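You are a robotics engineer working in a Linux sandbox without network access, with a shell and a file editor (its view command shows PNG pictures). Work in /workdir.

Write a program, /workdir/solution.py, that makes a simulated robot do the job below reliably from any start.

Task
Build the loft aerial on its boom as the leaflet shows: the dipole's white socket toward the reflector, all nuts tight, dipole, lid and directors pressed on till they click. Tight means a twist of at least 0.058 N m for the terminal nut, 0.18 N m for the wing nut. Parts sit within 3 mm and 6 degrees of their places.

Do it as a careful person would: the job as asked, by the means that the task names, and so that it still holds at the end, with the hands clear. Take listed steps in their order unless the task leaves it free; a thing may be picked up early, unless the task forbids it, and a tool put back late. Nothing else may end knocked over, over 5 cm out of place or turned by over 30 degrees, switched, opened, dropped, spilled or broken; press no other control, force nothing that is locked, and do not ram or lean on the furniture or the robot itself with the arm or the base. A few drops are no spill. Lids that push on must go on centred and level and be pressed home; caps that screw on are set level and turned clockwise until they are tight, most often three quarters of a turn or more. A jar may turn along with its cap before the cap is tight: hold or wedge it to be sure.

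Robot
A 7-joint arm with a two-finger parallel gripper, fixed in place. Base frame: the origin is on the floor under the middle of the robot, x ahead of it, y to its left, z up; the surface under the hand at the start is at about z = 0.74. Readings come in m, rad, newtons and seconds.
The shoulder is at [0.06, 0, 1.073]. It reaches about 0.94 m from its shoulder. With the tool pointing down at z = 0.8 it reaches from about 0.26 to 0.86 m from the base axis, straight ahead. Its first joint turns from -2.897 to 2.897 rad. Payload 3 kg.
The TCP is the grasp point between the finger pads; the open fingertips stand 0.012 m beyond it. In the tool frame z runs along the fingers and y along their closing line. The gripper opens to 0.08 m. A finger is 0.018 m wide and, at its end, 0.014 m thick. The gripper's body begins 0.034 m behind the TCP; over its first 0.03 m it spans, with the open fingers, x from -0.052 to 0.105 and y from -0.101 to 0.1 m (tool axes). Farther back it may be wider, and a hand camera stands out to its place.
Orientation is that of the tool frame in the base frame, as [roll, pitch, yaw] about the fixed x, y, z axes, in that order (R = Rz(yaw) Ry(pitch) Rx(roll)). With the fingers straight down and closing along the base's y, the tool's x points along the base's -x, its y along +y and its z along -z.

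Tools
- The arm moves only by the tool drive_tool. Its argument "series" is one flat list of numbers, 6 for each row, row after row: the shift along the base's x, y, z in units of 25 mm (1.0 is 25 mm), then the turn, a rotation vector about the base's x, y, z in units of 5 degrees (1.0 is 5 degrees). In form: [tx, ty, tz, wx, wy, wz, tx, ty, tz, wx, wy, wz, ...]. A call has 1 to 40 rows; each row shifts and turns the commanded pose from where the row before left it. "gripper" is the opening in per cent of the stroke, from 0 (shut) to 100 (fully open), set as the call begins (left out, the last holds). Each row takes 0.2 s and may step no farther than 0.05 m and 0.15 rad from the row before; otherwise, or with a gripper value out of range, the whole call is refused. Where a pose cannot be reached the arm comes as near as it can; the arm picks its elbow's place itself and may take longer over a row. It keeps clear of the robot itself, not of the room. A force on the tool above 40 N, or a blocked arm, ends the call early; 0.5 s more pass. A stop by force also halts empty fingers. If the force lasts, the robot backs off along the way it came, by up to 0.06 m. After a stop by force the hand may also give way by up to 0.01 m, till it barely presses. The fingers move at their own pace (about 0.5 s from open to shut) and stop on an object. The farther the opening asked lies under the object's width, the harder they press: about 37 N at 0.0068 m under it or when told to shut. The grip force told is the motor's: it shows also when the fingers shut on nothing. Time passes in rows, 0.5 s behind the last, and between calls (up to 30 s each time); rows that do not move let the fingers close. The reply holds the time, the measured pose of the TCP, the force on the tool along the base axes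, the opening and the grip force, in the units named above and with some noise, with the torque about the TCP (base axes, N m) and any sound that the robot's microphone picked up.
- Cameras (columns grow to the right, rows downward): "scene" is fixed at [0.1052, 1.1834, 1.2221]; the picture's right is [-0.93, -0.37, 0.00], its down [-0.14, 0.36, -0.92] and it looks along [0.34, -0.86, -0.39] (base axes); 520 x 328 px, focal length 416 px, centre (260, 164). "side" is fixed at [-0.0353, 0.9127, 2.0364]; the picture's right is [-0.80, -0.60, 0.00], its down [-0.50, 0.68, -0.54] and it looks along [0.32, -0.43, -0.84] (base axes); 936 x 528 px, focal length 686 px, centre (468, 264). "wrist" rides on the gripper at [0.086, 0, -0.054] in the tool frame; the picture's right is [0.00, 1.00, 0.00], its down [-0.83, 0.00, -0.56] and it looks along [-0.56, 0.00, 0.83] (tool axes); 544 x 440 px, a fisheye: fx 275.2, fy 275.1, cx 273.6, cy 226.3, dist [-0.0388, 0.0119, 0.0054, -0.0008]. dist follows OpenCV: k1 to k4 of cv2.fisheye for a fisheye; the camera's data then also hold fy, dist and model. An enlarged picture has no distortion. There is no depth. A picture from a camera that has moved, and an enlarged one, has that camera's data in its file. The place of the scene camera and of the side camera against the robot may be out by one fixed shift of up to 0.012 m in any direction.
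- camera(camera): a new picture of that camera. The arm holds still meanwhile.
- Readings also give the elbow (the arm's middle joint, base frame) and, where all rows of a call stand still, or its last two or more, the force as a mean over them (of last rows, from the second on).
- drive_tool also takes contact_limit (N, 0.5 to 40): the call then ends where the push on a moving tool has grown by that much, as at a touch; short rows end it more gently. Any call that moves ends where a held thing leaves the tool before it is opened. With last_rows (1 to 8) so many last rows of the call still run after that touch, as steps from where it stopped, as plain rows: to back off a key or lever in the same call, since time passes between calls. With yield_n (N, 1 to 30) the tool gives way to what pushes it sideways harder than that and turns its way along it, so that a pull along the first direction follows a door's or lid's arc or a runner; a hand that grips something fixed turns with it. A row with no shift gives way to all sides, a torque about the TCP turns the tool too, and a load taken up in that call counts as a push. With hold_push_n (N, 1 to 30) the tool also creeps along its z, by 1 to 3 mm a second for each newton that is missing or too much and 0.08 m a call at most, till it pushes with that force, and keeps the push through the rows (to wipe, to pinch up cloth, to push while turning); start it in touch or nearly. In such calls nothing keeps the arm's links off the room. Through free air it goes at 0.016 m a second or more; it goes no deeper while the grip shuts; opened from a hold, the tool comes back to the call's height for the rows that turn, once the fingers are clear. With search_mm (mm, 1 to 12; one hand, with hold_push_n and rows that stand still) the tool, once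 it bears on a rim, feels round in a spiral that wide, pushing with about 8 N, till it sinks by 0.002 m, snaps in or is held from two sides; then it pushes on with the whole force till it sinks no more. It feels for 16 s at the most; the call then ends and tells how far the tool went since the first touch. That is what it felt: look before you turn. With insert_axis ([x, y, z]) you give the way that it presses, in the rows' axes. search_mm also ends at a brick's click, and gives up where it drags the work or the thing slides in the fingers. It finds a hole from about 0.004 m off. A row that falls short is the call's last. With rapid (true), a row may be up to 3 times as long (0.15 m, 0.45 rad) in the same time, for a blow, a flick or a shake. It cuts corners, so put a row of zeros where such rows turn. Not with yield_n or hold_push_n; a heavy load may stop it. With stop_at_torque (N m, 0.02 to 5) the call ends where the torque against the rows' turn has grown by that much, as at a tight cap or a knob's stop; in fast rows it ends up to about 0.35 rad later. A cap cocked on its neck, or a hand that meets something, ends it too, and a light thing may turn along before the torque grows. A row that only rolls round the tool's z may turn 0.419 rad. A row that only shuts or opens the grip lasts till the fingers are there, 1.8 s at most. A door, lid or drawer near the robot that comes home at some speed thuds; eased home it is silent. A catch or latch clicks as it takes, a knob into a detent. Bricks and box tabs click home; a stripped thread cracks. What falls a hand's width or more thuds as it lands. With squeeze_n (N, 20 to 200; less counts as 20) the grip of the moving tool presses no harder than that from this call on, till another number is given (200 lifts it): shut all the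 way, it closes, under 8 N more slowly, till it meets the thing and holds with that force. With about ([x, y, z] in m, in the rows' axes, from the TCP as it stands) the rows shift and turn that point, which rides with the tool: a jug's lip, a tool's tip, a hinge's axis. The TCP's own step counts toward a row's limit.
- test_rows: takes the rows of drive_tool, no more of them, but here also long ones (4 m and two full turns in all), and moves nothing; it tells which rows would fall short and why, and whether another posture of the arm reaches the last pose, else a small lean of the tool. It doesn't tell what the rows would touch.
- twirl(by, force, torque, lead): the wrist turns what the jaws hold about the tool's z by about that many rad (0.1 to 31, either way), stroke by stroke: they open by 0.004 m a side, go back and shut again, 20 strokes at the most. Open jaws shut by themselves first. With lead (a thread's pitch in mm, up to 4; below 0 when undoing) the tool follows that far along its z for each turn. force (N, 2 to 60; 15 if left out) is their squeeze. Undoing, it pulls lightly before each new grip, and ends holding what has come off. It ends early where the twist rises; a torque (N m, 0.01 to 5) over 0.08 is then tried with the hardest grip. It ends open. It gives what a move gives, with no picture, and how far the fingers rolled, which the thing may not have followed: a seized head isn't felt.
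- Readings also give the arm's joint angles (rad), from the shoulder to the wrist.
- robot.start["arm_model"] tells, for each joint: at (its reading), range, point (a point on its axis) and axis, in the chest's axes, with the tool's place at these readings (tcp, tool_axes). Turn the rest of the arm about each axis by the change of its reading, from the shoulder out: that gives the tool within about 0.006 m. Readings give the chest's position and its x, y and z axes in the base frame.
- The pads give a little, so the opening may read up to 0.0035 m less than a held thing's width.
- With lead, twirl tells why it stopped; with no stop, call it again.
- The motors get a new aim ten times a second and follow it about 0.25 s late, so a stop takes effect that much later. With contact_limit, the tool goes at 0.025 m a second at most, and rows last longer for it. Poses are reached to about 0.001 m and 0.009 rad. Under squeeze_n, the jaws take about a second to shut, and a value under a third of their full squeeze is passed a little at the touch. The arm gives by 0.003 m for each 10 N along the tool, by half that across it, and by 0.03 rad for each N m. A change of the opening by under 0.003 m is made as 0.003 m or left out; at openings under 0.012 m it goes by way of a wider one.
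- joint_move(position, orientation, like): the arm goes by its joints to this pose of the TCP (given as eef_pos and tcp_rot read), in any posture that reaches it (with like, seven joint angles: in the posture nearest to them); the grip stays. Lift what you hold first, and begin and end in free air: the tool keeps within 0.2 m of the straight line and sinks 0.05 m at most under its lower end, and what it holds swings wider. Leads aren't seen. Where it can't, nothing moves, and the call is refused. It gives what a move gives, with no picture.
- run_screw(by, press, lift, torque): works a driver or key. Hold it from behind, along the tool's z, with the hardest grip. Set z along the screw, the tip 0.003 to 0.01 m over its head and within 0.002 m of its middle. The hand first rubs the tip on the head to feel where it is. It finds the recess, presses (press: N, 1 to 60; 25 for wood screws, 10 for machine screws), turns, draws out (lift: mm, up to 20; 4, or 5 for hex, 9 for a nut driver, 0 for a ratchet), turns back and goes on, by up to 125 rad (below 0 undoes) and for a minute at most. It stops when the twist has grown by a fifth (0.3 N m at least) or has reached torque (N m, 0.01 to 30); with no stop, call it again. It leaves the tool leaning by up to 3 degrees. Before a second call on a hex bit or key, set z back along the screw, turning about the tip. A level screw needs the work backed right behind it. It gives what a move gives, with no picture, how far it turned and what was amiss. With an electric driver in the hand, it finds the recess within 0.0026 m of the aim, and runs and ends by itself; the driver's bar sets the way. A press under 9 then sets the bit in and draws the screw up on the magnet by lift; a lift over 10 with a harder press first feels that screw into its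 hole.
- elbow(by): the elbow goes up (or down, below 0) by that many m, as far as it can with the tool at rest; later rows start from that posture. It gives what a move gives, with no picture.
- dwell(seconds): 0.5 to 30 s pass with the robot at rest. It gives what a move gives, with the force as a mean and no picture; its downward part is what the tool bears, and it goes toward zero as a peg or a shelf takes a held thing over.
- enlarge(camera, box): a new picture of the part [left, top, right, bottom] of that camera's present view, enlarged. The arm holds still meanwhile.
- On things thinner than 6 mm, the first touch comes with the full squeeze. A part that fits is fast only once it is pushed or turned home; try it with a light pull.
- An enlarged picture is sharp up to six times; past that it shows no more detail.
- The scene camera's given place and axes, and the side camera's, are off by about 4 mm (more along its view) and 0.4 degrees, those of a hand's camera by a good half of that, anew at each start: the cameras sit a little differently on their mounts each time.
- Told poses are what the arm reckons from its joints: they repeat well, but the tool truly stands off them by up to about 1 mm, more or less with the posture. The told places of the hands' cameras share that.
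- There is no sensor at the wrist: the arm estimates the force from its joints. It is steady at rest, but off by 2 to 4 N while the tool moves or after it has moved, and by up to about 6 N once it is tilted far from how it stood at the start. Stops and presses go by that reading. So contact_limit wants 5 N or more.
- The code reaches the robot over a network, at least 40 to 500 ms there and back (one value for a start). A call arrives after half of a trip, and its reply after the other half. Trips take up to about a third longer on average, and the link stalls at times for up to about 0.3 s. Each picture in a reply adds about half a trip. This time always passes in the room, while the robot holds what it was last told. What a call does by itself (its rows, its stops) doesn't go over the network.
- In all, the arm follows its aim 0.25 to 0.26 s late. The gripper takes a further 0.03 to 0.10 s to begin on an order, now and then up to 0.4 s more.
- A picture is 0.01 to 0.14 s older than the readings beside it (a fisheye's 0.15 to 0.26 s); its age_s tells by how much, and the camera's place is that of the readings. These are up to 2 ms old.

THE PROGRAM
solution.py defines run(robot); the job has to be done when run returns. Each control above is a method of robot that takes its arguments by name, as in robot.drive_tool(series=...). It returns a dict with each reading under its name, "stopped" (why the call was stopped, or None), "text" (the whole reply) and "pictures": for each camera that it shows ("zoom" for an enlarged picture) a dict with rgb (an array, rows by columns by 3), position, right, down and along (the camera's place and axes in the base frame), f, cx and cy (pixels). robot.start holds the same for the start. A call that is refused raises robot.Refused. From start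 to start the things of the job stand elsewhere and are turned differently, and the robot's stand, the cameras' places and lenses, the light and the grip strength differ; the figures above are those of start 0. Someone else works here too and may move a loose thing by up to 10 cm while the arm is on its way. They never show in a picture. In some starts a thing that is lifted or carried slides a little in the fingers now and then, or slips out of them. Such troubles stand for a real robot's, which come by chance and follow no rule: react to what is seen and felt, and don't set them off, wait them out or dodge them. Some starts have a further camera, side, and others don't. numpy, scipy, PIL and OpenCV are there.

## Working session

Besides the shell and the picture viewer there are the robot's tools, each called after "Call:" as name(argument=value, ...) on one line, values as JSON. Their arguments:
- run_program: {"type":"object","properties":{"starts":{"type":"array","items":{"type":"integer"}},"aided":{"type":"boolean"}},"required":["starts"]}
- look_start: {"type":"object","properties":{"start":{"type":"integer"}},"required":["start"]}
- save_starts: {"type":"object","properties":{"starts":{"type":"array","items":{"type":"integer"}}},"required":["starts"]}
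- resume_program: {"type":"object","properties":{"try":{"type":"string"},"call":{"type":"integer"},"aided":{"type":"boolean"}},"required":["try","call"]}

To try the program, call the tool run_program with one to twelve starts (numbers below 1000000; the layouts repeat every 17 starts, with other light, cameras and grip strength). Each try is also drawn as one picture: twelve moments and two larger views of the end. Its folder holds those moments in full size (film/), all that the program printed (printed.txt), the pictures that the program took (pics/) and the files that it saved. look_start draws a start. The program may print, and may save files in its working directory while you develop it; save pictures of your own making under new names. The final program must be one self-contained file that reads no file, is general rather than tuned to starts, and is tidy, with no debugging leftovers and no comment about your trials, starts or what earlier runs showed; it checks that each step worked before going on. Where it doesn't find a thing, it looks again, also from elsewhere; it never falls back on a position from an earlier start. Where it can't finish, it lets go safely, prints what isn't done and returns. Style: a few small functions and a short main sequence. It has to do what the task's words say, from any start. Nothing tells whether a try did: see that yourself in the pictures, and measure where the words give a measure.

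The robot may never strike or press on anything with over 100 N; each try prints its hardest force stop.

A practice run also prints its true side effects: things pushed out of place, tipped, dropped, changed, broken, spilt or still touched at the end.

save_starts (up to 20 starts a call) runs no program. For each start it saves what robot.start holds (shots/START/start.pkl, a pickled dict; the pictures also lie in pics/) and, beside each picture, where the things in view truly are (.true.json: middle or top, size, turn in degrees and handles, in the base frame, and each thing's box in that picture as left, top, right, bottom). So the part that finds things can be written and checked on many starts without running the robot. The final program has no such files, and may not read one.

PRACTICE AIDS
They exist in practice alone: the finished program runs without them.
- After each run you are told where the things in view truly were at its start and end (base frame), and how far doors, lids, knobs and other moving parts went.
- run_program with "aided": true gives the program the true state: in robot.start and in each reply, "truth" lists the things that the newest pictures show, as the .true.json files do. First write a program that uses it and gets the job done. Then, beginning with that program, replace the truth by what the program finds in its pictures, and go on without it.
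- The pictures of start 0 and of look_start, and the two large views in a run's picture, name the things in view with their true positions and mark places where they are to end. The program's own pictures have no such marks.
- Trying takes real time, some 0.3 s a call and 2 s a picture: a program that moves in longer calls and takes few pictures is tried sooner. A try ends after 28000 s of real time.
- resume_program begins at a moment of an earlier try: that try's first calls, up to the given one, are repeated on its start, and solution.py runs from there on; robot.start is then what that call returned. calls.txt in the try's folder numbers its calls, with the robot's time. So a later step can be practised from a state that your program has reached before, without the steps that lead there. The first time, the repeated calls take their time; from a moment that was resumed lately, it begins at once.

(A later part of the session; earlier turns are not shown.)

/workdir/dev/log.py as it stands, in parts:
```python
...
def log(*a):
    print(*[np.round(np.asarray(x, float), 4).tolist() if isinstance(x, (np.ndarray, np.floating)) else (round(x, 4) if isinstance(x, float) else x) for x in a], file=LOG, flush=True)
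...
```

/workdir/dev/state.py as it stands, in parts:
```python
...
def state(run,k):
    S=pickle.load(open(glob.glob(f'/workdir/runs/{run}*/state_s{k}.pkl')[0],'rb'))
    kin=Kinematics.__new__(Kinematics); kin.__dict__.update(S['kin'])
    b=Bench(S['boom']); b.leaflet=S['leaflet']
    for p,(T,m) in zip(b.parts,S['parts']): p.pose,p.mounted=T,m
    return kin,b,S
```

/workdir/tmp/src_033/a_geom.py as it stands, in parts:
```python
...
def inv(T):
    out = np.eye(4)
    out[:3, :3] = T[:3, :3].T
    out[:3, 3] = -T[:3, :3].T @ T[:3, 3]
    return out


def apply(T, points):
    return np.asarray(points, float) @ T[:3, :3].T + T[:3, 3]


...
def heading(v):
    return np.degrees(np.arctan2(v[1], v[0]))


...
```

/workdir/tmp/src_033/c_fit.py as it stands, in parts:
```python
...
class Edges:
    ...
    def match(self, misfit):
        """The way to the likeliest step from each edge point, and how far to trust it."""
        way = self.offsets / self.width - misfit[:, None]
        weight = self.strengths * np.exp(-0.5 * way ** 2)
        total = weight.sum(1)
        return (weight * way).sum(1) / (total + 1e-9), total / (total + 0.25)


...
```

```bash
cd /workdir && cat src/i_mount.py src/j_main.py; cat dev/log.py dev/main.py dev/build.sh dev/brief.sh; ls dev runs | head -120
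```

```text
# ---------------------------------------------------------------- mounting

SLIDES = ([shift(z=z * MM) for z in (0, 4, 8, 12, 16)] + [shift(x=x * MM) for x in (-8, -4, 4, 8)]
          + [turn(Y, angle) for angle in (-12, -6, 6, 12)])


def in_hand(view, part, blockers):
    """The tool's pose in the frame of the part that it holds, as a view shows it, and the share of
    the part's edges that bear this out. The part may have slid."""
    def fitted(slide):
        def pose(values):
            return view.tool @ slide @ nudge(values) @ inv(part.grasp.tool)

        spread = (1.0 * MM, 0.4 * MM, 0.8 * MM, 0.008, 0.01, 0.012)
        values, share = fit(lambda at: [(view, part.shape, pose(at), view.hand() + blockers)], spread, (1.5, 0.8, 0.4, 0.2))
        return inv(pose(values)) @ view.tool, share

    fits = [fitted(slide) for slide in SLIDES]
    held, share = max(fits, key=lambda found: found[1] + 0.1 * (found is fits[0]))
    log('in hand', len(VIEWS) - 1, part.kind.name, share, (inv(held) @ part.grasp.tool)[:3, 3] * 1000, np.degrees(rotvec(inv(held) @ part.grasp.tool)), check(part.kind, view.tool @ inv(held)), [round(f[1], 2) for f in fits] if fits[0][1] < max(f[1] for f in fits) - 0.03 else '')
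    return held, share


def seat_offset(view, bench, part):
    """How far sideways the boom and what is on it appear from where they are reckoned to be."""
    fixed = [(BOOM, bench.boom)] + [(other.shape, other.pose) for other in bench.parts if other.mounted]
    front = view.hand() + [(part.shape, view.tool @ inv(part.grasp.tool))]

    def scene(values):
        things = [(shape, shift(*values) @ T) for shape, T in fixed]
        return [(view, *thing, front + [other for other in things if other is not thing]) for thing in things]

    values, share = fit(scene, (1.0 * MM, 1.0 * MM, 0.8 * MM), (1.5, 0.8, 0.4, 0.2))
    log('seat', share, values @ view.tool[:3, :3] * 1000)
    return shift(*values[:2])


def line_up(arm, bench, part, seat, posture):
    """Carries the part to above its seat, measures both there and lines them up. Returns the seat's pose."""
    room = bench.room(part)
    clear = next((z for z in np.arange(0.01, 0.08, 0.002) if room.around(part.shape, shift(z=z) @ seat) > 0.006), 0.08)
    carry(arm, bench, part, shift(z=clear + 0.01) @ seat @ part.grasp.tool, posture)
    stretch = [seat[:3, 3] + 0.055 * s * bench.boom[:3, 0] for s in SIDES]
    body = np.clip(corners(part, arm.tool @ inv(part.grasp.tool)), seat[:3, 3] - 0.06, seat[:3, 3] + 0.09)
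    view = arm.look(np.vstack([stretch, body]), 0.004)
    held, share = in_hand(view, part, bench.things(part))
    distance, angle = gap(held, part.grasp.tool)
    if share < 0.45 or distance > 4.5 * MM or angle > 3:
        raise Trouble(f"the {part.kind.name} has shifted in the fingers")
    part.grasp.tool = held
    seat = seat_offset(view, bench, part) @ seat
    for z in sorted({clear - 0.003, min(clear - 0.003, 0.015)}, reverse=True):
        if not arm.settle(shift(z=z) @ seat @ held, inv(held)[:3, 3], contact_limit=8):
            break
    return seat


def height(arm, part, seat):
    log('   where', (inv(seat) @ arm.tool @ inv(part.grasp.tool))[:3, 3] * 1000)
    return (arm.tool @ inv(part.grasp.tool) - seat)[2, 3]


def feel_in(arm, push):
    arm.drive([], rest=5, hold_push_n=push, search_mm=3)


def lower_home(arm, part, seat):
    """Lets a part down over its studs."""
    for _ in range(5):
        arm.move(shift(z=-height(arm, part, seat) - 3 * MM) @ arm.aim, step=0.003, contact_limit=6)
        if height(arm, part, seat) < 5.5 * MM:
            return
        feel_in(arm, 10)
    raise Trouble(f"the {part.kind.name} does not go over its stud")


def press_on(arm, part, seat):
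    """Presses a part on till it clicks or, with no click heard, withstands a light pull."""
    snaps = arm.snaps
    for push in (25, 30, 30):
        feel_in(arm, push)
        left = height(arm, part, seat)
        if left < 8 * MM and arm.snaps > snaps:
            return
        if left < 2.5 * MM and not arm.move(shift(z=0.008) @ arm.aim, step=0.001, contact_limit=8):
            return
    raise Trouble(f"the {part.kind.name} did not click")


def set_on_thread(arm, part, seat):
    feel_in(arm, 6)
    if not 2.5 * MM < height(arm, part, seat) < 9.6 * MM:
        raise Trouble(f"the {part.kind.name} missed its stud")


def rolled(T, degrees, step):
    return [T @ turn(Z, angle) for angle in np.linspace(0, degrees, int(abs(degrees) / step) + 2)[1:]]


def stroke(arm, end):
    """Rolls the hand on to an end pose. True if the nut stops it twice at the same place."""
    def left():
        return (heading(arm.aim[:3, 0]) - heading(end[:3, 0]) + 60) % 360 - 60

    stopped_at = np.inf
    while not arm.drive(rolled(end @ turn(Z, -left()), left(), 5.5), stop_at_torque=0.45):
        log('   torque stop at', left())
        if stopped_at - left() < 12:
            return True
        stopped_at = left()
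        arm.drive(rolled(arm.aim, -10, 5))
    return False


def screw_on_wing_nut(arm, part, seat):
    """Starts the nut in the grip, then turns it by its wings with half-open fingers, stroke by stroke."""
    set_on_thread(arm, part, seat)
    arm.drive(rolled(arm.aim, min(200, np.degrees(arm.kinematics.high[6] - 0.35 - arm.joints[6])), 12), hold_push_n=4)
    end = pointing_down(apply(seat, (0, 0, 0.019)), heading(-arm.tool[:3, 0]))
    arm.grip(0.02)
    part.grasp, part.pose, back = None, seat, 180
    for count in range(24):
        above = shift(z=0.022) @ end
        left = (heading(arm.aim[:3, 0]) - heading(end[:3, 0]) + 60) % 360 - 60
        arm.drive(between(arm.aim, above @ turn(Z, -left), 0.012) + rolled(above @ turn(Z, -left), left - back, 22))
        if not arm.move(end @ turn(Z, -back), step=0.01, contact_limit=8):
            back = 40 + (back - 100) % 180
        elif stroke(arm, end):
            log('   tight after', count + 1)
            return
        else:
            back = 220
    raise Trouble("the wing nut did not come tight")


def screw_on_terminal_nut(arm, part, seat):
    """Twirls the nut down till the twist stops it twice at the same place or, with the fingers
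    slipping at the end of its thread, three times running."""
    set_on_thread(arm, part, seat)
    part.grasp, part.pose, turned, stops = None, seat, 0.0, 0
    for _ in range(9):
        reading = arm.call("twirl", by=20, force=20, torque=0.08, lead=0.65 * (turned < 42))
        roll = abs(float(re.search(r"fingers rolled: (\S+)", reading["text"])[1]))
        turned, stops = turned + roll, (stops + 1) * ("twist" in (reading["stopped"] or ""))
        if (stops and roll < 0.3) or (stops > 2 and turned > 42):
            arm.call("twirl", by=0.5, force=20, torque=0.11)
            return
    raise Trouble("the terminal nut did not come tight")


FASTENERS = {REFLECTOR: lower_home, BOARD: lower_home, WING_NUT: screw_on_wing_nut, TERMINAL_NUT: screw_on_terminal_nut}


def release(arm, bench, part):
    """Opens the fingers as far as there is room, if they are still shut, and lifts the hand."""
    if part.grasp:
        width, room = round(part.grasp.hold.width / MM), bench.room(part)
        openings = [w for w in (width + 12, width + 8) if w <= 80 and room.around(hand_shape(w), arm.tool) > 1.5 * MM]
        arm.grip((openings + [width + 4])[0] * MM)
    part.grasp = None
    arm.move(shift(z=0.045) @ arm.aim, step=0.01, contact_limit=12)


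def seated(view, bench, part):
    """Whether the view shows the part on its seat."""
    kind, blockers = part.kind, view.hand() + bench.things(part)
    spread = (1.5 * MM,) * 3 + (0.02, 0.02, 1.0 if kind is WING_NUT else 0.02)
    values, share = fit(lambda at: [(view, part.shape, about_middle(kind, part.pose, at), blockers)], spread, (1.5, 0.8, 0.4, 0.3))
    log('seated', len(VIEWS) - 1, kind.name, share, values[:3] * 1000, np.degrees(values[3:]), check(kind, part.pose))
    return share > 0.5 and np.linalg.norm(values[:3]) < 3 * MM and np.linalg.norm(values[3:5]) < np.radians(4)


def inspect(arm, bench, part):
    """Makes sure of a mounted part from where the hand is, or else from other sides."""
    if not seated(arm.look(corners(part, part.pose)), bench, part):
        views = (look_at(arm, bench, part.middle, part.kind.radius + 0.01, 0.15 + part.kind.radius, side, part)
                 for side in ((0.4, -0.7, 1), (0.7, 0.3, 1), Z))
        if not any(seated(view, bench, part) for view in views):
            raise Trouble(f"the {part.kind.name} is not on its seat")


def mount(arm, bench, part, grasp, source, seat, posture):
    log('MOUNT', part.kind.name, 'hold', part.kind.holds.index(grasp.hold), 'margin', grasp.margin, 'q7', posture[6])
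    take(arm, bench, part, grasp, source)
    seat = line_up(arm, bench, part, seat, posture)
    FASTENERS.get(part.kind, press_on)(arm, part, seat)
    release(arm, bench, part)
    part.pose, part.mounted = bench.seat(part), True
    if part.kind is WING_NUT:
        part.pose = part.pose @ turn(Z, heading(arm.tool[:3, 0]) - heading(bench.boom[:3, 0]) + 42)
    inspect(arm, bench, part)


# ---------------------------------------------------------------- the job

def advance(arm, bench, part):
    """Mounts the part if it stands ready, else makes one move toward that."""
    locate(arm, bench, part)
    room = bench.room(part)
    for margin in MARGINS:
        if plan := plan_mount(arm.kinematics, bench, room, part, part.pose, margin):
            return mount(arm, bench, part, *plan)
    return prepare(arm, bench, part)


def rescue(arm, bench, part):
    """Moves a part out of the way of what is yet to be mounted."""
    locate(arm, bench, part)
    if not stays_in_reach(arm.kinematics, bench, part):
        prepare(arm, bench, part)
        locate(arm, bench, part)


def attempt(action, arm, bench, part):
    bench.in_work = None
    try:
        action(arm, bench, part)
    except Trouble as trouble:
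        print(f"Starting again: {trouble}.")
        log('TROUBLE', trouble)
        for _ in range(3):
            with contextlib.suppress(Trouble):
                return recover(arm, bench)


def do_step(arm, bench, part):
    for later in bench.parts[bench.parts.index(part) + 1:]:
        for _ in range(4):
            if later.pose is not None and not stays_in_reach(arm.kinematics, bench, later):
                attempt(rescue, arm, bench, later)
    for _ in range(20):
        attempt(advance, arm, bench, part)
        if part.mounted:
            return
        if part.vain_searches > 2:
            break
    raise Trouble(f"the {part.kind.name} could not be mounted")


def look_round(arm):
    """Finds the boom, the leaflet and the parts."""
    bench = Bench(find_boom(arm))
    calibrate(arm, bench)
    bench.leaflet = find_leaflet(arm, bench)
    survey(arm, bench, bench.parts)
    return bench


def withdraw(arm):
    """Sets down whatever the hand still holds, and takes the hand clear of the work."""
    if arm.opening > 0.3 * MM and arm.reading["grip_force"] > 5:
        arm.move(shift(z=TABLE_Z - arm.aim[2, 3]) @ arm.aim, step=0.01, contact_limit=6)
        arm.grip(arm.opening + 0.008)
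    arm.move(raised(arm.aim, TABLE_Z + 0.25), contact_limit=15)


def run(robot):
    arm, done = Arm(robot), 0
    try:
        bench = look_round(arm)
        for part in bench.parts:
            do_step(arm, bench, part)
            done += 1
        print("The aerial is built.")
    except Trouble as trouble:
        print(f"Stopped: {trouble}. Not mounted: {', '.join(kind.name for kind, _ in STEPS[done:])}.")
    with contextlib.suppress(Trouble):
        withdraw(arm)

import pickle, time, traceback
LOG = open('log.txt', 'w')
VIEWS = []
def log(*a):
    print(*[np.round(np.asarray(x, float), 4).tolist() if isinstance(x, (np.ndarray, np.floating)) else (round(x, 4) if isinstance(x, float) else x) for x in a], file=LOG, flush=True)
class Kept:
    def __init__(s, v): s.__dict__.update({k: getattr(v, k) for k in ('rgb', 'f', 'centre', 'told', 'camera', 'tool', 'opening', 'tag', 'tc')})
_picture = Arm.picture
def picture(self, box):
    v = _picture(self, box); v.joints = self.joints; v.tag = ''; v.tc = self.table_colour; VIEWS.append(Kept(v)); return v
Arm.picture = picture
_call = Arm.call
SKIP = ('time','eef_pos','tcp_rot','contact_force','wrist_torque','gripper_width','grip_force','joint angles','elbow','chest position','chest axes',"joints allow a turn about the tool's z of",'truth','mean force')
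NCALL = [0]
def call(self, name, **k):
    r = _call(self, name, **k)
    extra = [l for l in r['text'].split('\n') if l.split(':')[0] not in SKIP and l.strip()]
    kk = {a: (len(b) // 6 if a == 'series' else b) for a, b in k.items() if a not in ('position', 'orientation', 'like')}
    log('   >', r['time'], name, kk, 'p', r['eef_pos'], 'F', r['contact_force'], 'Tz', r['wrist_torque'][2], 'w', r['gripper_width'], r['grip_force'], r['stopped'] or '', extra or '')
    return r
Arm.call = call
def dump(**more):
    keep = [dict(rgb=cv2.imencode('.png', v.rgb, [cv2.IMWRITE_PNG_COMPRESSION, 1])[1], f=v.f, centre=v.centre, told=v.told, camera=v.camera, tool=v.tool, opening=v.opening, tag=v.tag, tc=v.tc) for v in VIEWS]
    pickle.dump(dict(views=keep, **more), open('dump.pkl', 'wb'))

TRUTH = {}
LAST = []
CALLS = [0]
class Watch:
    def __init__(s, robot): s.robot = robot
    def __getattr__(s, k):
        f = getattr(s.robot, k)
        if not callable(f) or isinstance(f, type): return f
        def g(**a):
            r = f(**a); CALLS[0] += 1
            if k == 'enlarge':
                LAST[:] = r.get('truth') or []
                for x in LAST: TRUTH[(x['name'], tuple(x['centre']))] = x
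            return r
        return g
watch = Watch
NAMES = {'red director': 'long director', 'yellow director': 'medium director', 'blue director': 'short director', 'lid': 'junction lid', 'dipole': 'folded dipole', 'reflector': 'reflector screen'}
def check(kind, T):
    c = apply(T, kind.middle); xs = [x for x in LAST if x['name'] == NAMES.get(kind.name, kind.name)]
    if not xs: return ''
    x = min(xs, key=lambda x: np.linalg.norm(c - x['centre']))
    return f"[true d {((c - x['centre']) * 1000).round(1).tolist()} tilt {x['tilt']} yaw {x['yaw']} vs {heading(np.cross(T[:3, 1], Z)) if kind not in (WING_NUT, TERMINAL_NUT) else heading(T[:3, 0]):.1f}]"
def save_state(arm, bench, name):
    pickle.dump(dict(boom=bench.boom, leaflet=bench.leaflet, parts=[(p.pose, p.mounted) for p in bench.parts], kin=arm.kinematics.__dict__, lens={k: v for k, v in arm.lens.items()},
                     told_mount=arm.told_mount, correction=arm.correction, tc=arm.table_colour, calls=CALLS[0]), open(f'state_{name}.pkl', 'wb'))
    log('STATE', name, 'calls', CALLS[0], 'views', len(VIEWS))
def load_state(robot, path):
    S = pickle.load(open(path, 'rb')); arm = Arm.__new__(Arm); arm.robot, arm.reading = robot, robot.start
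    arm.kinematics = Kinematics.__new__(Kinematics); arm.kinematics.__dict__.update(S['kin'])
    arm.aim, arm.lens, arm.told_mount, arm.correction, arm.table_colour = arm.tool, S['lens'], S['told_mount'], S['correction'], S['tc']
    arm.snaps = 0
    bench = Bench(S['boom']); bench.leaflet = S['leaflet']; CALLS[0] = S['calls']
    for p, (T, m) in zip(bench.parts, S['parts']): p.pose, p.mounted = T, m
    return arm, bench
_run, _do_step = run, do_step
def do_step(arm, bench, part):
    k = bench.parts.index(part)
    save_state(arm, bench, f's{k}'); log('==== STEP', k, part.kind.name, 't', arm.reading['time'])
    _do_step(arm, bench, part)
def run(robot):
    robot = watch(robot)
    try:
        _run(robot)
    except Exception:
        log(traceback.format_exc()); print('EXCEPTION')
    log('END calls', CALLS[0])
    dump()
#!/bin/bash
# build.sh main.py : joins the sources and a main part into solution.py
cd /workdir; cat src/[a-y]_*.py "$@" > solution.py; python3 -m py_compile solution.py && wc -l solution.py
#!/bin/bash
# brief.sh RUN : the log without calls, numbers shortened
grep -v '^   >' /workdir/runs/*$1*/log.txt | grep -vE "   try|   hyp|   roll|SWING|STATE" | sed -E 's/([0-9]\.[0-9]{2})[0-9]+/\1/g; s/ director//g; s/terminal nut/tnut/g; s/matching //g; s/true d //' | cut -c1-${2:-170}
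dev:
base.py
brief.sh
build.sh
cal0.py
cal1.py
cal2.py
cal3.py
cal4.py
cal5.py
cal6.py
cal7.py
calls.sh
col.py
e1.py
e10.py
e11.py
e2.py
e3.py
e4.py
e5.py
e6.py
e7.py
e8.py
e9.py
fing0.py
fing1.py
fing2.py
leaf.py
log.py
main.py
mech.py
mkposes.py
mont.py
ortho.py
recal.py
shapefit.py
show.sh
st_drop.py
st_turn.py
state.py
sub.py
t_boom.py
t_close.py
t_dist.py
t_ik.py
t_loc.py
t_p2.py
t_p3.py
t_p4.py
t_plan.py
t_r2.py
t_rest.py
t_so.py
t_survey.py
t_travel.py
tools.py
tri.py
v1.py

runs:
002_start0
003_start0
004_start0
005_start0
006_start0
007_start103
007_start106
007_start108
007_start109
007_start113
007_start115
008_start103
008_start113
008_start115
009_start0
010_start205
010_start206
011_start204
011_start207
011_start208
011_start209
011_start210
011_start211
011_start212
011_start213
012_start214
012_start215
012_start216
012_start217
012_start218
012_start219
012_start220
013_start206
014_start208
015_start222
016_start222
017_start222
018_start222
019_start222
020_start222
021_start222
022_start222
023_start222
024_start222
025_start222
026_start222
027_start204
027_start206
027_start207
027_start208
027_start209
027_start210
028_start204
029_start208
029_start209
029_start211
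029_start212
029_start213
029_start214
```

```bash
cd /workdir && cp -r src tmp/src_034 && cat dev/tools.py dev/state.py dev/t_rest.py dev/t_loc.py dev/t_survey.py && ls runs | tail -40 | tr '\n' ' '
```

```text
import sys,pickle,glob,json,time
sys.path.insert(0,'/workdir/dev')
from mont import mont
for _f in sorted(glob.glob('/workdir/src/[a-y]_*.py')): exec(compile(open(_f).read(),_f,'exec'))
np.set_printoptions(precision=4,suppress=True,linewidth=160)
def toolpose(p,r):
    T=shift(*p); T[:3,:3]=Rotation.from_euler('xyz',r).as_matrix(); return T
def load(run):
    S=pickle.load(open(f'/workdir/runs/{run}/shots.pkl','rb'))
    V=[]
    for s in S:
        v=View(s['pic'],toolpose(s['pos'],s['rot']),s.get('w',0.08)); v.tag=s['tag']; v.truth=s.get('truth'); V.append(v)
    return V
def mkview(s):
    T=s['told']
    v=View(dict(rgb=cv2.imdecode(s['rgb'],1),f=s['f'],cx=s['centre'][0]+.5,cy=s['centre'][1]+.5,position=T[:3,3],right=T[:3,0],down=T[:3,1],along=T[:3,2]),s['tool'],s['opening'],s.get('tc'))
    v.camera=s['camera']; v.tag=s['tag']; return v
class Lazy:
    def __init__(s,raw): s.raw=raw; s.c={}
    def __len__(s): return len(s.raw)
    def __getitem__(s,i):
        if isinstance(i,slice): return [s[k] for k in range(*i.indices(len(s)))]
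        if i not in s.c: s.c[i]=mkview(s.raw[i])
        return s.c[i]
def undump(run):
    D=pickle.load(open(glob.glob(f'/workdir/runs/{run}*/dump.pkl')[0] if not run.startswith('/') else run+'/dump.pkl','rb'))
    D['views']=Lazy(D['views']); return D
def truth(n):
    d={}
    for f in glob.glob(f'/workdir/shots/{n%17}/pics/*.true.json'):
        for x in json.load(open(f))['things']: d[(x['name'],tuple(x['centre']))]=x
    return list(d.values())
def draw(view,items,k=1,gamma=0.75):
    im=cv2.resize((255*(view.rgb/255.)**gamma).astype('u1'),None,fx=k,fy=k,interpolation=cv2.INTER_CUBIC)
    for shape,T,bl in items:
        idx=outline(view,shape,T,bl,5000)
        for p in (view.project(apply(T,shape.points[idx]))+0.5)*k-0.5:
            cv2.circle(im,(int(p[0]*16),int(p[1]*16)),9,(255,0,255),-1,cv2.LINE_AA,4)
    return im
def data(n):
    D=undump(f'01[0-2]_start{n}'); D['boom'],C=pickle.load(open(f'/workdir/tmp/cal{n}.pkl','rb'))
    tc=np.median([mkview(s).middle_colour for s in D['views'].raw[D['n0']:D['n0']+6]],0)
    for s in D['views'].raw: s['camera']=s['told']@C; s['tc']=tc
    return D

KIND={'long director':LONG,'medium director':MEDIUM,'short director':SHORT,'matching board':BOARD,'terminal nut':TERMINAL_NUT,'wing nut':WING_NUT,'junction lid':LID,'folded dipole':DIPOLE,'reflector screen':REFLECTOR,'aerial leaflet':SHEET}
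def err(kind,T,x):
    d=(apply(T,kind.middle)-x['centre'])*1000
    tilt=np.degrees(np.arccos(np.clip(T[2,2],-1,1)))
    return d,tilt
LOGGED=[]
def log(*a): LOGGED.append(a)
def check(*a): return ''
exec(open('/workdir/dev/tools.py').read())
class FakeArm:
    pass
def state(run,k):
    S=pickle.load(open(glob.glob(f'/workdir/runs/{run}*/state_s{k}.pkl')[0],'rb'))
    kin=Kinematics.__new__(Kinematics); kin.__dict__.update(S['kin'])
    b=Bench(S['boom']); b.leaflet=S['leaflet']
    for p,(T,m) in zip(b.parts,S['parts']): p.pose,p.mounted=T,m
    return kin,b,S
exec(open('/workdir/dev/t_plan.py').read().split("if __name__")[0])
n=int(sys.argv[1]); rng=np.random.default_rng(n)
for k in eval(sys.argv[2]):
    for r,rest in enumerate(STEPS[k][0].rests):
        if r==0: continue
        b,kin=make(n%17); p=b.parts[k]
        for o in b.parts[:k]: o.pose=b.seat(o); o.mounted=True
        for _ in range(500):
            T=b.table@shift(rng.uniform(-0.25,0.6),rng.uniform(-0.17,0.2))@turn(Z,rng.uniform(0,360))@rest
            if b.room(p).around(p.shape,T)>0.01 and np.linalg.norm(T[:2,3]-(0.06,0))<0.75: break
        p.pose=T; out=[f'{apply(inv(b.table),p.middle)[:2].round(2)} R={np.linalg.norm(p.middle[:2]-(0.06,0)):.2f}']; t=time.time()
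        for _ in range(6):
            m=next(filter(None,(plan_mount(kin,b,b.room(p),p,p.pose,mg) for mg in MARGINS)),None)
            if m or not prep(kin,b,p,out,''): break
            out[-1]+=f'->{np.degrees(np.arccos(np.clip(p.pose[2,2],-1,1))):.0f}'
        if not m or len(sys.argv)>3: print(p.kind.name,round(np.degrees(np.arccos(rest[2,2]))),r,bool(m),round(time.time()-t),' '.join(out),flush=True)
exec(open('/workdir/dev/tools.py').read())
byname={k.name:k for k in KINDS}
for run in sys.argv[1].split(','):
    D=undump(run); S=pickle.load(open(glob.glob(f'/workdir/runs/{run}*/state_s0.pkl')[0],'rb')); b=Bench(S['boom']); b.leaflet=S['leaflet']; n=0
    for l in open(glob.glob(f'/workdir/runs/{run}*/log.txt')[0]):
        if l.startswith('locate') and re.search(sys.argv[2],l) and n<int(sys.argv[3]):
            n+=1
            i,name=re.match(r'locate (\d+) (.*?) as',l).groups(); kind=byname[name]
            v=D['views'][int(i)]; h,w=v.rgb.shape[:2]; ray=v.camera[:3,:3]@np.r_[((w/2,h/2)-v.centre)/v.f,1]; spot=v.eye+ray*(0.75-v.eye[2])/ray[2]
            f=identify(v,b,b.things(),[(kind,r) for r in kind.rests],spot,0.03)
            t=re.search(r'tilt (\d+)',l); t=int(t[1]) if t else -1; e=round(np.degrees(np.arccos(np.clip(f.pose[2,2],-1,1))))
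            print(run[-3:],i,'OK ' if abs(t-e)<20 else 'BAD',t,' '.join(f'{a}r{ro}:{ed}/{w}' for k,a,ro,ar,q,ed,w in sorted(LOGGED[-1][1],key=lambda x:-x[-1])[:3]),flush=True)
exec(open('/workdir/dev/tools.py').read())
LAY=pickle.load(open('/workdir/tmp/layouts.pkl','rb'))
ims=[];tags=[];R={}
for n in eval(sys.argv[1]):
    D=data(n); V=D['views']; b=Bench(D['boom']); t=time.time()
    v=V[D['n0']-1]
    b.leaflet=spot_leaflet(v,b); L=LAY[n%17]['leaflet']
    out=f"{n} leaf {np.round(LOGGED[-1][1:4],2)} {b.leaflet is not None and np.round(np.array(gap(L,b.leaflet))*(1000,1))} |"; b.leaflet=L if b.leaflet is None else b.leaflet
    for i in range(D['n1'],D['n1']+6):
        before=[p.pose is not None for p in b.parts]
        notice(V[i],b)
        for p,was in zip(b.parts,before):
            if was and p.pose is None: out+=f' LOST {p.kind.name}@{i}'
    for p in b.parts:
        if p.pose is None: out+=f' MISSING {p.kind.name}'; continue
        xs=[x for x in D['truth'] if KIND.get(x['name']) is p.kind]
        x=min(xs,key=lambda x:np.linalg.norm(err(p.kind,p.pose,x)[0])); d,tilt=err(p.kind,p.pose,x)
        if np.linalg.norm(d)>4 or abs(tilt-x['tilt'])>25: out+=f' OFF {p.kind.name} {d.round()} {tilt:.0f}'
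    print(out,round(time.time()-t),flush=True)
027_start207 027_start208 027_start209 027_start210 028_start204 029_start208 029_start209 029_start211 029_start212 029_start213 029_start214 029_start215 029_start216 029_start217 029_start218 029_start219 029_start220 030_start219 031_start0 032_start13 033_start208 033_start209 033_start211 033_start214 033_start215 033_start216 033_start218 033_start219 034_start223 034_start224 034_start225 034_start226 034_start227 034_start228 034_start229 034_start230 034_start231 034_start232 034_start233 034_start234 
```

```bash
cd /workdir && cat > tmp/qs.py <<'E'
import re,glob,collections
import numpy as np
rows=collections.defaultdict(list)
for f in sorted(glob.glob('runs/03[34]_start*/log.txt')):
    for l in open(f):
        m=re.match(r'found (.*?) ([\d.]+) ([\d.]+) ([\d.]+) \[true d \[(.*?)\]',l)
        if m:
            d=np.array(eval('['+m[5]+']')); rows[m[1],'found'].append((float(m[2]),float(m[4]),np.linalg.norm(d[:2]),f[5:17]))
        m=re.match(r'locate \d+ (.*?) as (.*?) (True|False) q ([\d.-]+) sight ([\d.]+) edges ([\d.]+) .*\[true d \[(.*?)\]',l)
        if m and m[3]=='True':
            d=np.array(eval('['+m[7]+']')); rows[m[2],'loc'].append((float(m[4]),float(m[6]),np.linalg.norm(d[:2]),f[5:17]))
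for k in sorted(rows):
    r=rows[k]; good=[x for x in r if x[2]<15]; bad=[x for x in r if x[2]>=15]
    print(k,len(good),'q',np.percentile([x[0] for x in good],[0,3,10,50]).round(2),'e',np.percentile([x[1] for x in good],[0,3,10,50]).round(2),'BAD',[(round(a,2),round(b,2),round(c),d) for a,b,c,d in bad][:5])
E
python3 tmp/qs.py
```

```text
('blue director', 'found') 88 q [0.6  0.63 0.68 0.81] e [0.57 0.69 0.76 0.85] BAD []
('blue director', 'loc') 135 q [0.6  0.65 0.67 0.77] e [0.5  0.64 0.8  0.89] BAD []
('dipole', 'found') 51 q [0.74 0.79 0.86 0.9 ] e [0.66 0.73 0.83 0.92] BAD [(0.84, 0.51, 21, '034_start228'), (0.79, 0.57, 20, '034_start228'), (0.79, 0.51, 20, '034_start228'), (0.78, 0.52, 20, '034_start228'), (0.79, 0.52, 20, '034_start228')]
('dipole', 'loc') 49 q [0.8  0.82 0.85 0.92] e [0.65 0.71 0.75 0.9 ] BAD [(0.8, 0.55, 20, '034_start228'), (0.83, 0.52, 21, '034_start228'), (0.79, 0.53, 21, '034_start228'), (0.79, 0.57, 20, '034_start228'), (0.81, 0.54, 20, '034_start228')]
('lid', 'found') 22 q [0.63 0.63 0.65 0.9 ] e [0.75 0.75 0.76 0.9 ] BAD [(0.88, 0.81, 20, '033_start209'), (0.85, 0.67, 16, '033_start215'), (0.88, 0.65, 19, '034_start226'), (0.85, 0.56, 21, '034_start232')]
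('lid', 'loc') 42 q [0.94 0.96 0.96 0.97] e [1. 1. 1. 1.] BAD []
('matching board', 'found') 24 q [0.81 0.83 0.86 0.9 ] e [0.95 0.96 0.98 1.  ] BAD []
('matching board', 'loc') 38 q [0.91 0.92 0.92 0.93] e [0.98 1.   1.   1.  ] BAD []
('red director', 'found') 80 q [0.5  0.53 0.59 0.68] e [0.53 0.55 0.69 0.78] BAD []
('red director', 'loc') 92 q [0.55 0.57 0.63 0.69] e [0.5  0.52 0.55 0.9 ] BAD []
('reflector', 'found') 22 q [0.58 0.62 0.65 0.84] e [0.56 0.61 0.65 0.83] BAD []
('reflector', 'loc') 26 q [0.53 0.71 0.83 0.87] e [0.64 0.67 0.69 0.77] BAD []
('terminal nut', 'found') 58 q [0.59 0.7  0.71 0.77] e [0.58 0.62 0.67 0.83] BAD [(0.79, 0.65, 173, '033_start218'), (0.79, 0.75, 67, '033_start218'), (0.8, 0.61, 175, '033_start218'), (0.8, 0.65, 174, '033_start218'), (0.75, 0.67, 67, '033_start218')]
('terminal nut', 'loc') 108 q [0.51 0.67 0.73 0.93] e [0.84 0.84 0.85 0.9 ] BAD []
('wing nut', 'found') 49 q [0.26 0.37 0.62 0.79] e [0.72 0.8  0.86 0.96] BAD [(0.29, 0.92, 540, '033_start219'), (0.32, 0.84, 566, '034_start223'), (0.36, 0.82, 588, '034_start223'), (0.6, 0.85, 236, '034_start225')]
('wing nut', 'loc') 100 q [0.3  0.5  0.72 0.87] e [0.79 0.87 0.89 0.95] BAD []
('yellow director', 'found') 46 q [0.58 0.59 0.62 0.77] e [0.71 0.75 0.78 0.88] BAD []
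('yellow director', 'loc') 71 q [0.59 0.63 0.68 0.76] e [0.82 0.82 0.84 0.91] BAD []
```

```bash
cd /workdir && grep -hE "^(found wing|locate [0-9]+ wing)" runs/03[34]_start*/log.txt -H | sed -E 's/runs.//; s/.log.txt//; s/([0-9]\.[0-9]{2})[0-9]+/\1/g' | awk '{q=($1 ~ /found/)? $4 : $10; if (q<0.65) print}' | cut -c1-200; echo; grep -E "^found terminal" runs/033_start218/log.txt | cut -c1-160; grep -E "^found wing" runs/034_start225/log.txt | cut -c1-160
```

```text
033_start216:locate 27 wing nut as wing nut True q 0.63 sight 0.99 edges 0.92 moved 2.55 up 1.0 [true d [-0.8, 0.6, 0.4] tilt 0 yaw 46.0 vs 45.6]
033_start218:locate 27 wing nut as yellow director False q -0.0 sight 0.0 edges 0.0 moved 71.95 up 1.0 [true d [-628.1, 370.4, 4.8] tilt 90 yaw 40.0 vs 112.5]
033_start218:found wing nut 0.48 0.99 0.85 [true d [-1.0, 0.4, 0.4] tilt 0 yaw 91.0 vs 90.6]
033_start219:found wing nut 0.28 0.76 0.92 [true d [466.4, -272.7, -0.5] tilt 90 yaw -22.0 vs -175.7]
033_start219:locate 15 wing nut as yellow director False q 0.0 sight 0.0 edges 0.0 moved 61.54 up 1.0 [true d [205.1, 351.2, 4.8] tilt 90 yaw -147.0 vs 125.0]
034_start223:found wing nut 0.32 0.99 0.84 [true d [538.7, 174.2, 0.4] tilt 90 yaw 161.0 vs 40.0]
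034_start223:locate 17 wing nut as yellow director False q 0.0 sight 0.0 edges 0.0 moved 40.29 up 1.0 [true d [177.5, 269.6, 4.9] tilt 90 yaw -40.0 vs 140.0]
034_start223:found wing nut 0.36 0.90 0.81 [true d [545.6, 219.1, 0.4] tilt 90 yaw 161.0 vs 43.6]
034_start225:found wing nut 0.59 0.50 0.84 [true d [229.5, -55.7, -0.6] tilt 90 yaw -161.0 vs -122.0]
034_start225:locate 15 wing nut as wing nut True q 0.49 sight 0.99 edges 0.78 moved 1.21 up 0.0 [true d [1.7, 0.9, 0.3] tilt 90 yaw -161.0 vs -161.2]
034_start226:locate 14 wing nut as wing nut True q 0.56 sight 0.99 edges 0.96 moved 3.65 up 0.0 [true d [-1.3, 0.4, 0.3] tilt 90 yaw 69.0 vs 68.4]
034_start226:locate 17 wing nut as wing nut False q 0.30 sight 0.99 edges 0.65 moved 0.57 up 0.0 [true d [-2.0, -0.2, 0.3] tilt 90 yaw 34.0 vs 34.4]
034_start226:found wing nut 0.26 0.99 0.95 [true d [-0.8, 0.6, 0.3] tilt 90 yaw 34.0 vs 34.0]
034_start226:locate 23 wing nut as wing nut True q 0.49 sight 0.99 edges 0.96 moved 2.24 up 1.0 [true d [-1.8, 0.2, 0.4] tilt 0 yaw 51.0 vs 51.1]
034_start227:locate 15 wing nut as yellow director False q 0.0 sight 0.0 edges 0.0 moved 68.58 up 1.0 [true d [-90.0, 654.2, 4.7] tilt 90 yaw -3.0 vs 65.0]
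034_start227:locate 38 wing nut as yellow director False q 0.0 sight 0.0 edges 0.0 moved 71.95 up 1.0 [true d [-133.0, 719.9, 4.7] tilt 90 yaw -3.0 vs 57.5]
034_start228:locate 34 wing nut as wing nut True q 0.64 sight 0.99 edges 0.87 moved 0.54 up 1.0 [true d [0.3, -0.5, 0.3] tilt 0 yaw -141.0 vs 38.6]
034_start229:locate 15 wing nut as wing nut True q 0.42 sight 0.99 edges 0.87 moved 1.57 up -0.51 [true d [0.4, -0.3, -0.5] tilt 90 yaw -84.0 vs -87.4]
034_start229:found wing nut 0.30 0.99 0.86 [true d [-0.4, -1.6, 0.3] tilt 90 yaw -84.0 vs -84.6]
034_start229:locate 17 wing nut as wing nut False q 0.29 sight 0.99 edges 0.55 moved 1.44 up 0.0 [true d [-0.1, -0.2, 0.3] tilt 90 yaw -84.0 vs -83.9]
034_start229:found wing nut 0.49 0.99 0.72 [true d [0.2, -2.5, 0.3] tilt 90 yaw -84.0 vs -90.2]
034_start229:locate 19 wing nut as wing nut True q 0.29 sight 0.99 edges 0.94 moved 0.86 up 0.0 [true d [0.2, -1.6, 0.3] tilt 90 yaw -84.0 vs -86.9]
034_start230:locate 42 wing nut as yellow director False q 0.0 sight 0.0 edges 0.0 moved 71.95 up 1.0 [true d [-72.5, 756.8, 0.7] tilt 0 yaw 6.0 vs 65.0]
034_start230:found wing nut 0.44 0.99 0.79 [true d [-2.4, 0.0, 0.3] tilt 0 yaw 29.0 vs 27.8]
034_start231:locate 36 wing nut as wing nut True q 0.47 sight 0.99 edges 0.92 moved 2.80 up 1.0 [true d [-1.2, 1.6, 0.4] tilt 0 yaw 93.0 vs 92.8]
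034_start233:locate 34 wing nut as yellow director False q 0.0 sight 0.0 edges 0.0 moved 70.77 up 1.0 [true d [-661.8, 408.5, 4.7] tilt 90 yaw -135.0 vs 37.5]

found terminal nut 0.8057 0.9992 0.7727 [true d [-2.9, 2.9, 0.5] tilt 90 yaw -59.0 vs -59.7]
found terminal nut 0.7629 0.9992 0.8182 [true d [-3.3, 1.3, 0.5] tilt 90 yaw -41.0 vs 117.8]
found terminal nut 0.7225 0.9992 0.6667 [true d [-2.5, 1.9, 0.5] tilt 90 yaw -41.0 vs -22.8]
found terminal nut 0.7928 0.9409 0.6471 [true d [101.2, -140.8, -99.5] tilt 0 yaw -167.0 vs -30.3]
found terminal nut 0.748 0.9991 0.625 [true d [-2.0, 2.5, 0.5] tilt 90 yaw -99.0 vs -92.2]
found terminal nut 0.7926 0.5022 0.75 [true d [-54.6, -39.0, -99.5] tilt 0 yaw -167.0 vs 62.9]
found terminal nut 0.7976 0.9685 0.6111 [true d [102.8, -141.5, -99.5] tilt 0 yaw -167.0 vs -30.4]
found terminal nut 0.741 0.9991 0.6667 [true d [-1.8, 2.4, 0.5] tilt 90 yaw -99.0 vs -92.1]
found terminal nut 0.7991 0.9511 0.6471 [true d [101.6, -141.1, -99.5] tilt 0 yaw -167.0 vs -30.1]
found terminal nut 0.7514 0.5088 0.6667 [true d [-54.3, -38.9, -99.5] tilt 0 yaw -167.0 vs 63.8]
found terminal nut 0.7368 0.5312 0.8182 [true d [-80.3, 72.5, -99.5] tilt 0 yaw -167.0 vs 112.3]
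found terminal nut 0.7952 0.9508 0.6111 [true d [101.2, -141.2, -99.5] tilt 0 yaw -167.0 vs -30.2]
found terminal nut 0.7588 0.5071 0.7647 [true d [-55.2, -39.1, -99.5] tilt 0 yaw -167.0 vs 62.2]
found terminal nut 0.7828 0.5061 0.6842 [true d [-55.4, -38.8, -99.5] tilt 0 yaw -167.0 vs 57.8]
found terminal nut 0.7883 0.9662 0.6111 [true d [101.1, -140.3, -99.5] tilt 0 yaw -167.0 vs -30.5]
found terminal nut 0.7965 0.9498 0.6471 [true d [101.7, -140.8, -99.5] tilt 0 yaw -167.0 vs -30.3]
found terminal nut 0.7988 0.9434 0.65 [true d [101.4, -140.8, -99.5] tilt 0 yaw -167.0 vs -30.3]
found terminal nut 0.7824 0.5039 0.75 [true d [-55.4, -38.5, -99.5] tilt 0 yaw -167.0 vs 62.3]
found terminal nut 0.7489 0.5249 0.7059 [true d [-55.1, -39.3, -99.5] tilt 0 yaw -167.0 vs 63.8]
found wing nut 0.5961 0.5017 0.8462 [true d [229.5, -55.7, -0.6] tilt 90 yaw -161.0 vs -122.0]
found wing nut 0.7161 0.9995 0.9375 [true d [-0.2, 3.4, 0.3] tilt 90 yaw -161.0 vs -150.1]
found wing nut 0.7768 0.9994 1.0 [true d [1.4, -0.0, 0.4] tilt 121 yaw -147.0 vs 34.2]
```

```bash
cd /workdir && dev/brief.sh 033_start218 150 | awk '/STEP 4/,0' | head -70
```

```text
==== STEP 4 tnut t 636.5
locate 41 tnut as tnut True q 0.92 sight 0.99 edges 0.86 moved 2.32 up 0.0 [[-0.3, 2.6, 0.5] tilt 90 yaw -41.0 vs -41.4]
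PREP tnut hold 6 twist 0 margin 0.00 lean 16.0 16.0 to [0.64, -0.04] tilt [90.0, 90.0]
standoff 42 0.92 [0.54, -0.95, 0.0] 0.42 [[0.2, 1.7, 0.5] tilt 90 yaw -41.0 vs -41.9]
gripped 13.0 14.0 [-0.25, 0.22, 0.13]
down [0.13, -0.03, 0.23]
locate 43 tnut as tnut True q 0.95 sight 0.99 edges 0.87 moved 2.51 up 0.0 [[-0.7, -0.7, 0.5] tilt 90 yaw -1.0 vs -1.1]
PREP tnut hold 6 twist 0 margin 0.00 lean 34.0 -48.0 to [0.73, -0.05] tilt [90.0, 0.0]
   high 1.20 0.43
standoff 44 0.98 [0.42, 0.05, 0.0] 0.03 [[-0.3, -0.6, 0.5] tilt 90 yaw -1.0 vs -1.1]
gripped 13.0 14.0 [-0.10, 0.36, -0.15]
down [-0.14, -0.10, 0.63]
locate 45 tnut as tnut True q 0.90 sight 0.99 edges 0.98 moved 1.58 up 1.0 [[0.5, 1.5, 0.6] tilt 0 yaw -5.0 vs 15.1]
MOUNT tnut hold 0 margin 0.00 q7 -1.06
standoff 46 1.0 [-1.00, -0.73, 0.0] 0.90 [[-0.5, 0.7, 0.6] tilt 0 yaw -5.0 vs 16.0]
gripped 12.5 14.0 [0.24, -0.72, -0.09]
in hand 47 tnut 0.77 [-1.14, -0.03, -1.70] [0.10, -0.04, -0.00] [[-0.9, 1.5, 2.7] tilt 1 yaw -155.0 vs -135.1] 
seat 0.67 [-1.65, -0.40, -0.39]
   where [0.50, 0.74, 6.65]
TROUBLE the tnut did not come tight
survey 48 missing ['tnut']
survey 49 missing ['tnut']
survey 50 missing ['tnut']
survey 51 missing ['tnut']
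survey 52 missing ['tnut']
survey 53 missing ['tnut']
survey 54 missing ['tnut']
survey 55 missing ['tnut']
survey 56 missing ['tnut']
survey 57 missing ['tnut']
survey 58 missing ['tnut']
survey 59 missing ['tnut']
survey 60 missing ['tnut']
survey 61 missing ['tnut']
survey 62 missing ['tnut']
survey 63 missing ['tnut']
survey 64 missing ['tnut']
survey 65 missing ['tnut']
survey 66 missing ['tnut']
survey 67 missing ['tnut']
survey 68 missing ['tnut']
survey 69 missing ['tnut']
survey 70 missing ['tnut']
survey 71 missing ['tnut']
survey 72 missing ['tnut']
survey 73 missing ['tnut']
survey 74 missing ['tnut']
survey 75 missing ['tnut']
survey 76 missing ['tnut']
survey 77 missing ['tnut']
survey 78 missing ['tnut']
survey 79 missing ['tnut']
found tnut 0.79 0.94 0.64 [[101.2, -140.8, -99.5] tilt 0 yaw -167.0 vs -30.3]
survey 80 missing []
locate 81 tnut as yellow False q 0.0 sight 0.0 edges 0.0 moved 67.36 up 1.0 [[-240.2, 106.5, 4.8] tilt 90 yaw 40.0 vs 150.0]
survey 82 missing ['tnut']
survey 83 missing ['tnut']
survey 84 missing ['tnut']
survey 85 missing ['tnut']
FORGET tnut 0.46 [[1.3, -1.0, 0.5] tilt 90 yaw -99.0 vs -101.9]
found tnut 0.74 0.99 0.62 [[-2.0, 2.5, 0.5] tilt 90 yaw -99.0 vs -92.2]
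survey 86 missing ['tnut']
survey 87 missing ['tnut']
survey 88 missing ['tnut']
survey 89 missing ['tnut']
survey 90 missing ['tnut']
survey 91 missing ['tnut']
survey 92 missing ['tnut']
survey 93 missing ['tnut']
survey 94 missing ['tnut']
```

```bash
cd /workdir && dev/brief.sh 034_start223 170 | awk '/STEP 1/,0' | head -30; cat > tmp/a.py <<'E'
exec(open('/workdir/dev/state.py').read())
kin,b,S=state('034_start223',0)
print(apply(inv(b.leaflet),b.parts[1].middle), apply(inv(b.table),b.parts[1].middle), apply(inv(b.table),b.leaflet[:3,3]), heading((inv(b.table)@b.leaflet)[:3,0]))
kin,b,S=state('033_start219',0)
print(apply(inv(b.leaflet),b.parts[1].middle), apply(inv(b.table),b.parts[1].middle), apply(inv(b.table),b.leaflet[:3,3]), heading((inv(b.table)@b.leaflet)[:3,0]))
E
python3 tmp/a.py; grep -nE "^(found wing|survey)" runs/034_start223/log.txt | head -12 | cut -c1-120
```

```text
==== STEP 1 wing nut t 445.2
locate 42 blue as blue True q 0.64 sight 0.99 edges 0.88 moved 0.27 up 0.0 [[-1.9, -0.6, 0.4] tilt 90 yaw 86.0 vs 85.6]
TROUBLE the hand cannot get at the blue
locate 43 blue as blue True q 0.62 sight 0.99 edges 0.86 moved 0.30 up 0.0 [[-1.7, -0.3, 0.4] tilt 90 yaw 86.0 vs 85.6]
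TROUBLE the hand cannot get at the blue
locate 44 blue as blue True q 0.64 sight 0.99 edges 0.86 moved 0.09 up 0.0 [[-1.7, -0.4, 0.4] tilt 90 yaw 86.0 vs 85.6]
TROUBLE the hand cannot get at the blue
locate 45 blue as blue True q 0.64 sight 0.99 edges 0.90 moved 0.11 up 0.0 [[-1.6, -0.5, 0.4] tilt 90 yaw 86.0 vs 85.3]
TROUBLE the hand cannot get at the blue
TROUBLE the camera cannot get a sight of the place
TROUBLE the camera cannot get a sight of the place
TROUBLE the camera cannot get a sight of the place
TROUBLE the camera cannot get a sight of the place
TROUBLE the camera cannot get a sight of the place
TROUBLE the camera cannot get a sight of the place
TROUBLE the camera cannot get a sight of the place
TROUBLE the camera cannot get a sight of the place
TROUBLE the camera cannot get a sight of the place
TROUBLE the camera cannot get a sight of the place
TROUBLE the camera cannot get a sight of the place
TROUBLE the camera cannot get a sight of the place
TROUBLE the camera cannot get a sight of the place
TROUBLE the camera cannot get a sight of the place
TROUBLE the camera cannot get a sight of the place
TROUBLE the camera cannot get a sight of the place
TROUBLE the camera cannot get a sight of the place
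TROUBLE the camera cannot get a sight of the place
TROUBLE the camera cannot get a sight of the place
TROUBLE the camera cannot get a sight of the place
END calls 254
[ 0.0761 -0.205   0.0069] [0.3918 0.333  0.0069] [0.2025 0.2236 0.    ] 99.65512349157932
[ 0.0861 -0.1807  0.006 ] [0.3385 0.3339 0.006 ] [0.1669 0.2307 0.    ] 95.55740679135383
45:survey 12 missing ['reflector', 'wing nut', 'dipole', 'matching board', 'lid', 'blue director']
53:found wing nut 0.3227 0.9995 0.84 [true d [538.7, 174.2, 0.4] tilt 90 yaw 161.0 vs 40.0]
54:survey 13 missing ['reflector', 'dipole', 'matching board', 'lid']
66:survey 14 missing ['reflector', 'dipole']
73:survey 15 missing ['reflector', 'dipole']
82:survey 16 missing []
94:found wing nut 0.3628 0.9087 0.8182 [true d [545.6, 219.1, 0.4] tilt 90 yaw 161.0 vs 43.6]
95:survey 18 missing []
220:survey 30 missing []
```

```bash
cd /workdir && dev/brief.sh 034_start224 170 | awk '/STEP 0/,0' | head -30; grep -nE "hyp|try" runs/034_start224/log.txt | sed -n '30,50p' | cut -c1-330
```

```text
==== STEP 0 reflector t 126.5
locate 23 board as board True q 0.92 sight 0.99 edges 1.0 moved 0.39 up 1.0 [[-0.4, 1.2, 0.2] tilt 0 yaw 139.0 vs 139.4]
PREP board hold 0 twist 0 margin 0.00 lean 0.0 0.0 to [0.21, 0.12] tilt [0.0, 0.0]
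standoff 24 1.0 [-0.54, -0.89, 0.0] 0.03 [[-0.9, 0.3, 0.2] tilt 0 yaw 139.0 vs 139.3]
gripped 13.0 14.0 [-0.65, 0.15, 0.13]
down [-0.50, 0.11, 0.23]
locate 25 board as board True q 0.92 sight 0.99 edges 1.0 moved 1.20 up 1.0 [[-0.3, 0.9, 0.2] tilt 0 yaw 99.0 vs 99.4]
locate 26 tnut as tnut True q 0.66 sight 0.99 edges 0.94 moved 0.41 up 0.0 [[-0.2, 1.5, 0.5] tilt 90 yaw -92.0 vs -91.5]
PREP tnut hold 6 twist 0 margin 0.00 lean -18.0 -18.0 to [-0.19, -0.08] tilt [90.0, 90.0]
standoff 27 0.96 [0.00, 0.02, 0.0] 0.11 [[-0.2, 1.5, 0.5] tilt 90 yaw -92.0 vs -91.6]
gripped 12.7 14.0 [0.06, -0.17, 0.09]
down [-0.20, 0.91, 0.49]
locate 28 tnut as tnut True q 0.71 sight 0.99 edges 0.94 moved 1.03 up 0.0 [[-0.4, 1.2, 0.5] tilt 90 yaw -91.0 vs -91.3]
locate 29 lid as lid True q 0.97 sight 0.99 edges 1.0 moved 0.13 up 1.0 [[0.1, 1.5, 0.4] tilt 0 yaw 146.0 vs 145.7]
PREP lid hold 0 twist 0 margin 0.00 lean 0.0 0.0 to [-0.20, 0.00] tilt [0.0, 0.0]
standoff 30 1.0 [1.20, -1.00, 0.0] 0.04 [[1.3, 0.5, 0.4] tilt 0 yaw 146.0 vs 145.8]
gripped 47.5 47.6 [-0.48, 0.06, -0.06]
down [0.11, -0.17, -0.16]
locate 31 lid as lid True q 0.96 sight 0.99 edges 1.0 moved 1.12 up 1.0 [[0.5, 0.5, 0.4] tilt 0 yaw 126.0 vs 125.5]
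locate 32 yellow as yellow True q 0.84 sight 0.94 edges 0.98 moved 0.73 up 0.0 [[0.6, 0.4, 0.3] tilt 90 yaw -41.0 vs -41.6]
PREP yellow hold 2 twist 0 margin 0.00 lean -52.0 34.0 to [0.47, -0.13] tilt [90.0, 0.0]
standoff 33 0.88 [0.44, -1.24, 0.0] 0.15 [[1.0, -0.8, 0.3] tilt 90 yaw -41.0 vs -41.8]
gripped 23.2 23.8 [-0.08, 0.07, -0.11]
down [0.04, -0.68, 0.84]
locate 34 yellow as yellow True q 0.81 sight 0.99 edges 0.87 moved 1.75 up 1.0 [[0.6, -0.1, 0.8] tilt 0 yaw -82.0 vs 97.9]
locate 35 blue as blue True q 0.85 sight 0.99 edges 0.88 moved 2.22 up 0.0 [[0.6, -0.2, 0.3] tilt 90 yaw -83.0 vs -83.3]
PREP blue hold 2 twist 0 margin 0.00 lean 34.0 -52.0 to [0.55, 0.02] tilt [90.0, 0.0]
standoff 36 0.97 [0.13, -0.82, 0.0] 0.23 [[0.7, -1.0, 0.3] tilt 90 yaw -83.0 vs -83.1]
gripped 23.4 23.8 [-0.02, 0.19, 0.08]
down [-0.35, 0.01, 0.24]
59:   try wing nut True 0.7236 0.9994 0.8889 [0.0662, 0.1743]
61:   hyp [('ter', 90, 0, 3.0, 0.85, 1.0, 0.4)]
62:   try terminal nut True 0.8488 0.9993 1.0 [0.0289, -0.1061]
64:   hyp [('lid', 0, 0, 41.2, 0.88, 0.93, 18.1)]
65:   try lid True 0.8765 0.9998 0.9314 [0.127, -0.0891]
67:   hyp []
68:   try lid False -0.4623 0.4817 0.0 [-0.0872, 0.0395]
73:   hyp [('yel', 90, -57, 1.7, 0.68, 0.62, 0.1), ('win', 0, 0, 1.7, 0.68, 0.85, 0.1), ('win', 90, 0, 1.6, 0.57, 0.79, 0.1), ('win', 90, 18, 1.9, 0.77, 0.71, 0.1), ('win', 121, 0, 1.9, 0.7, 0.77, 0.1), ('ter', 90, 0, 1.9, 0.76, 0.91, 0.1)]
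74:   try wing nut True 0.6812 0.6837 0.8462 [0.5978, -0.1121]
75:   hyp [('dip', 0, 0, 58.7, 0.87, 0.9, 33.1)]
76:   try dipole True 0.8682 0.9551 0.9 [-0.1184, -0.0577]
82:   hyp [('lid', 0, 0, 37.8, 0.78, 0.36, -4.3), ('ref', 0, 0, 51.6, 0.75, 0.75, 76.6)]
83:   try reflector True 0.7498 0.9168 0.7547 [-0.2988, 0.1209]
88:   hyp []
89:   try yellow director False 0.0 0.0 0.0 [-0.292, 0.474]
112:   hyp [('ter', 90, 0, 2.5, 0.76, 0.78, 0.2)]
113:   try terminal nut True 0.761 0.9992 0.7778 [0.6013, -0.107]
120:   hyp [('mat', 0, 0, 13.8, 0.92, 1.0, 13.5)]
145:   hyp [('mat', 0, 0, 13.8, 0.92, 1.0, 14.7)]
149:   hyp [('ter', 90, 0, 1.7, 0.67, 0.94, 0.9)]
173:   hyp [('ter', 90, 0, 1.9, 0.72, 0.95, 1.0)]
```

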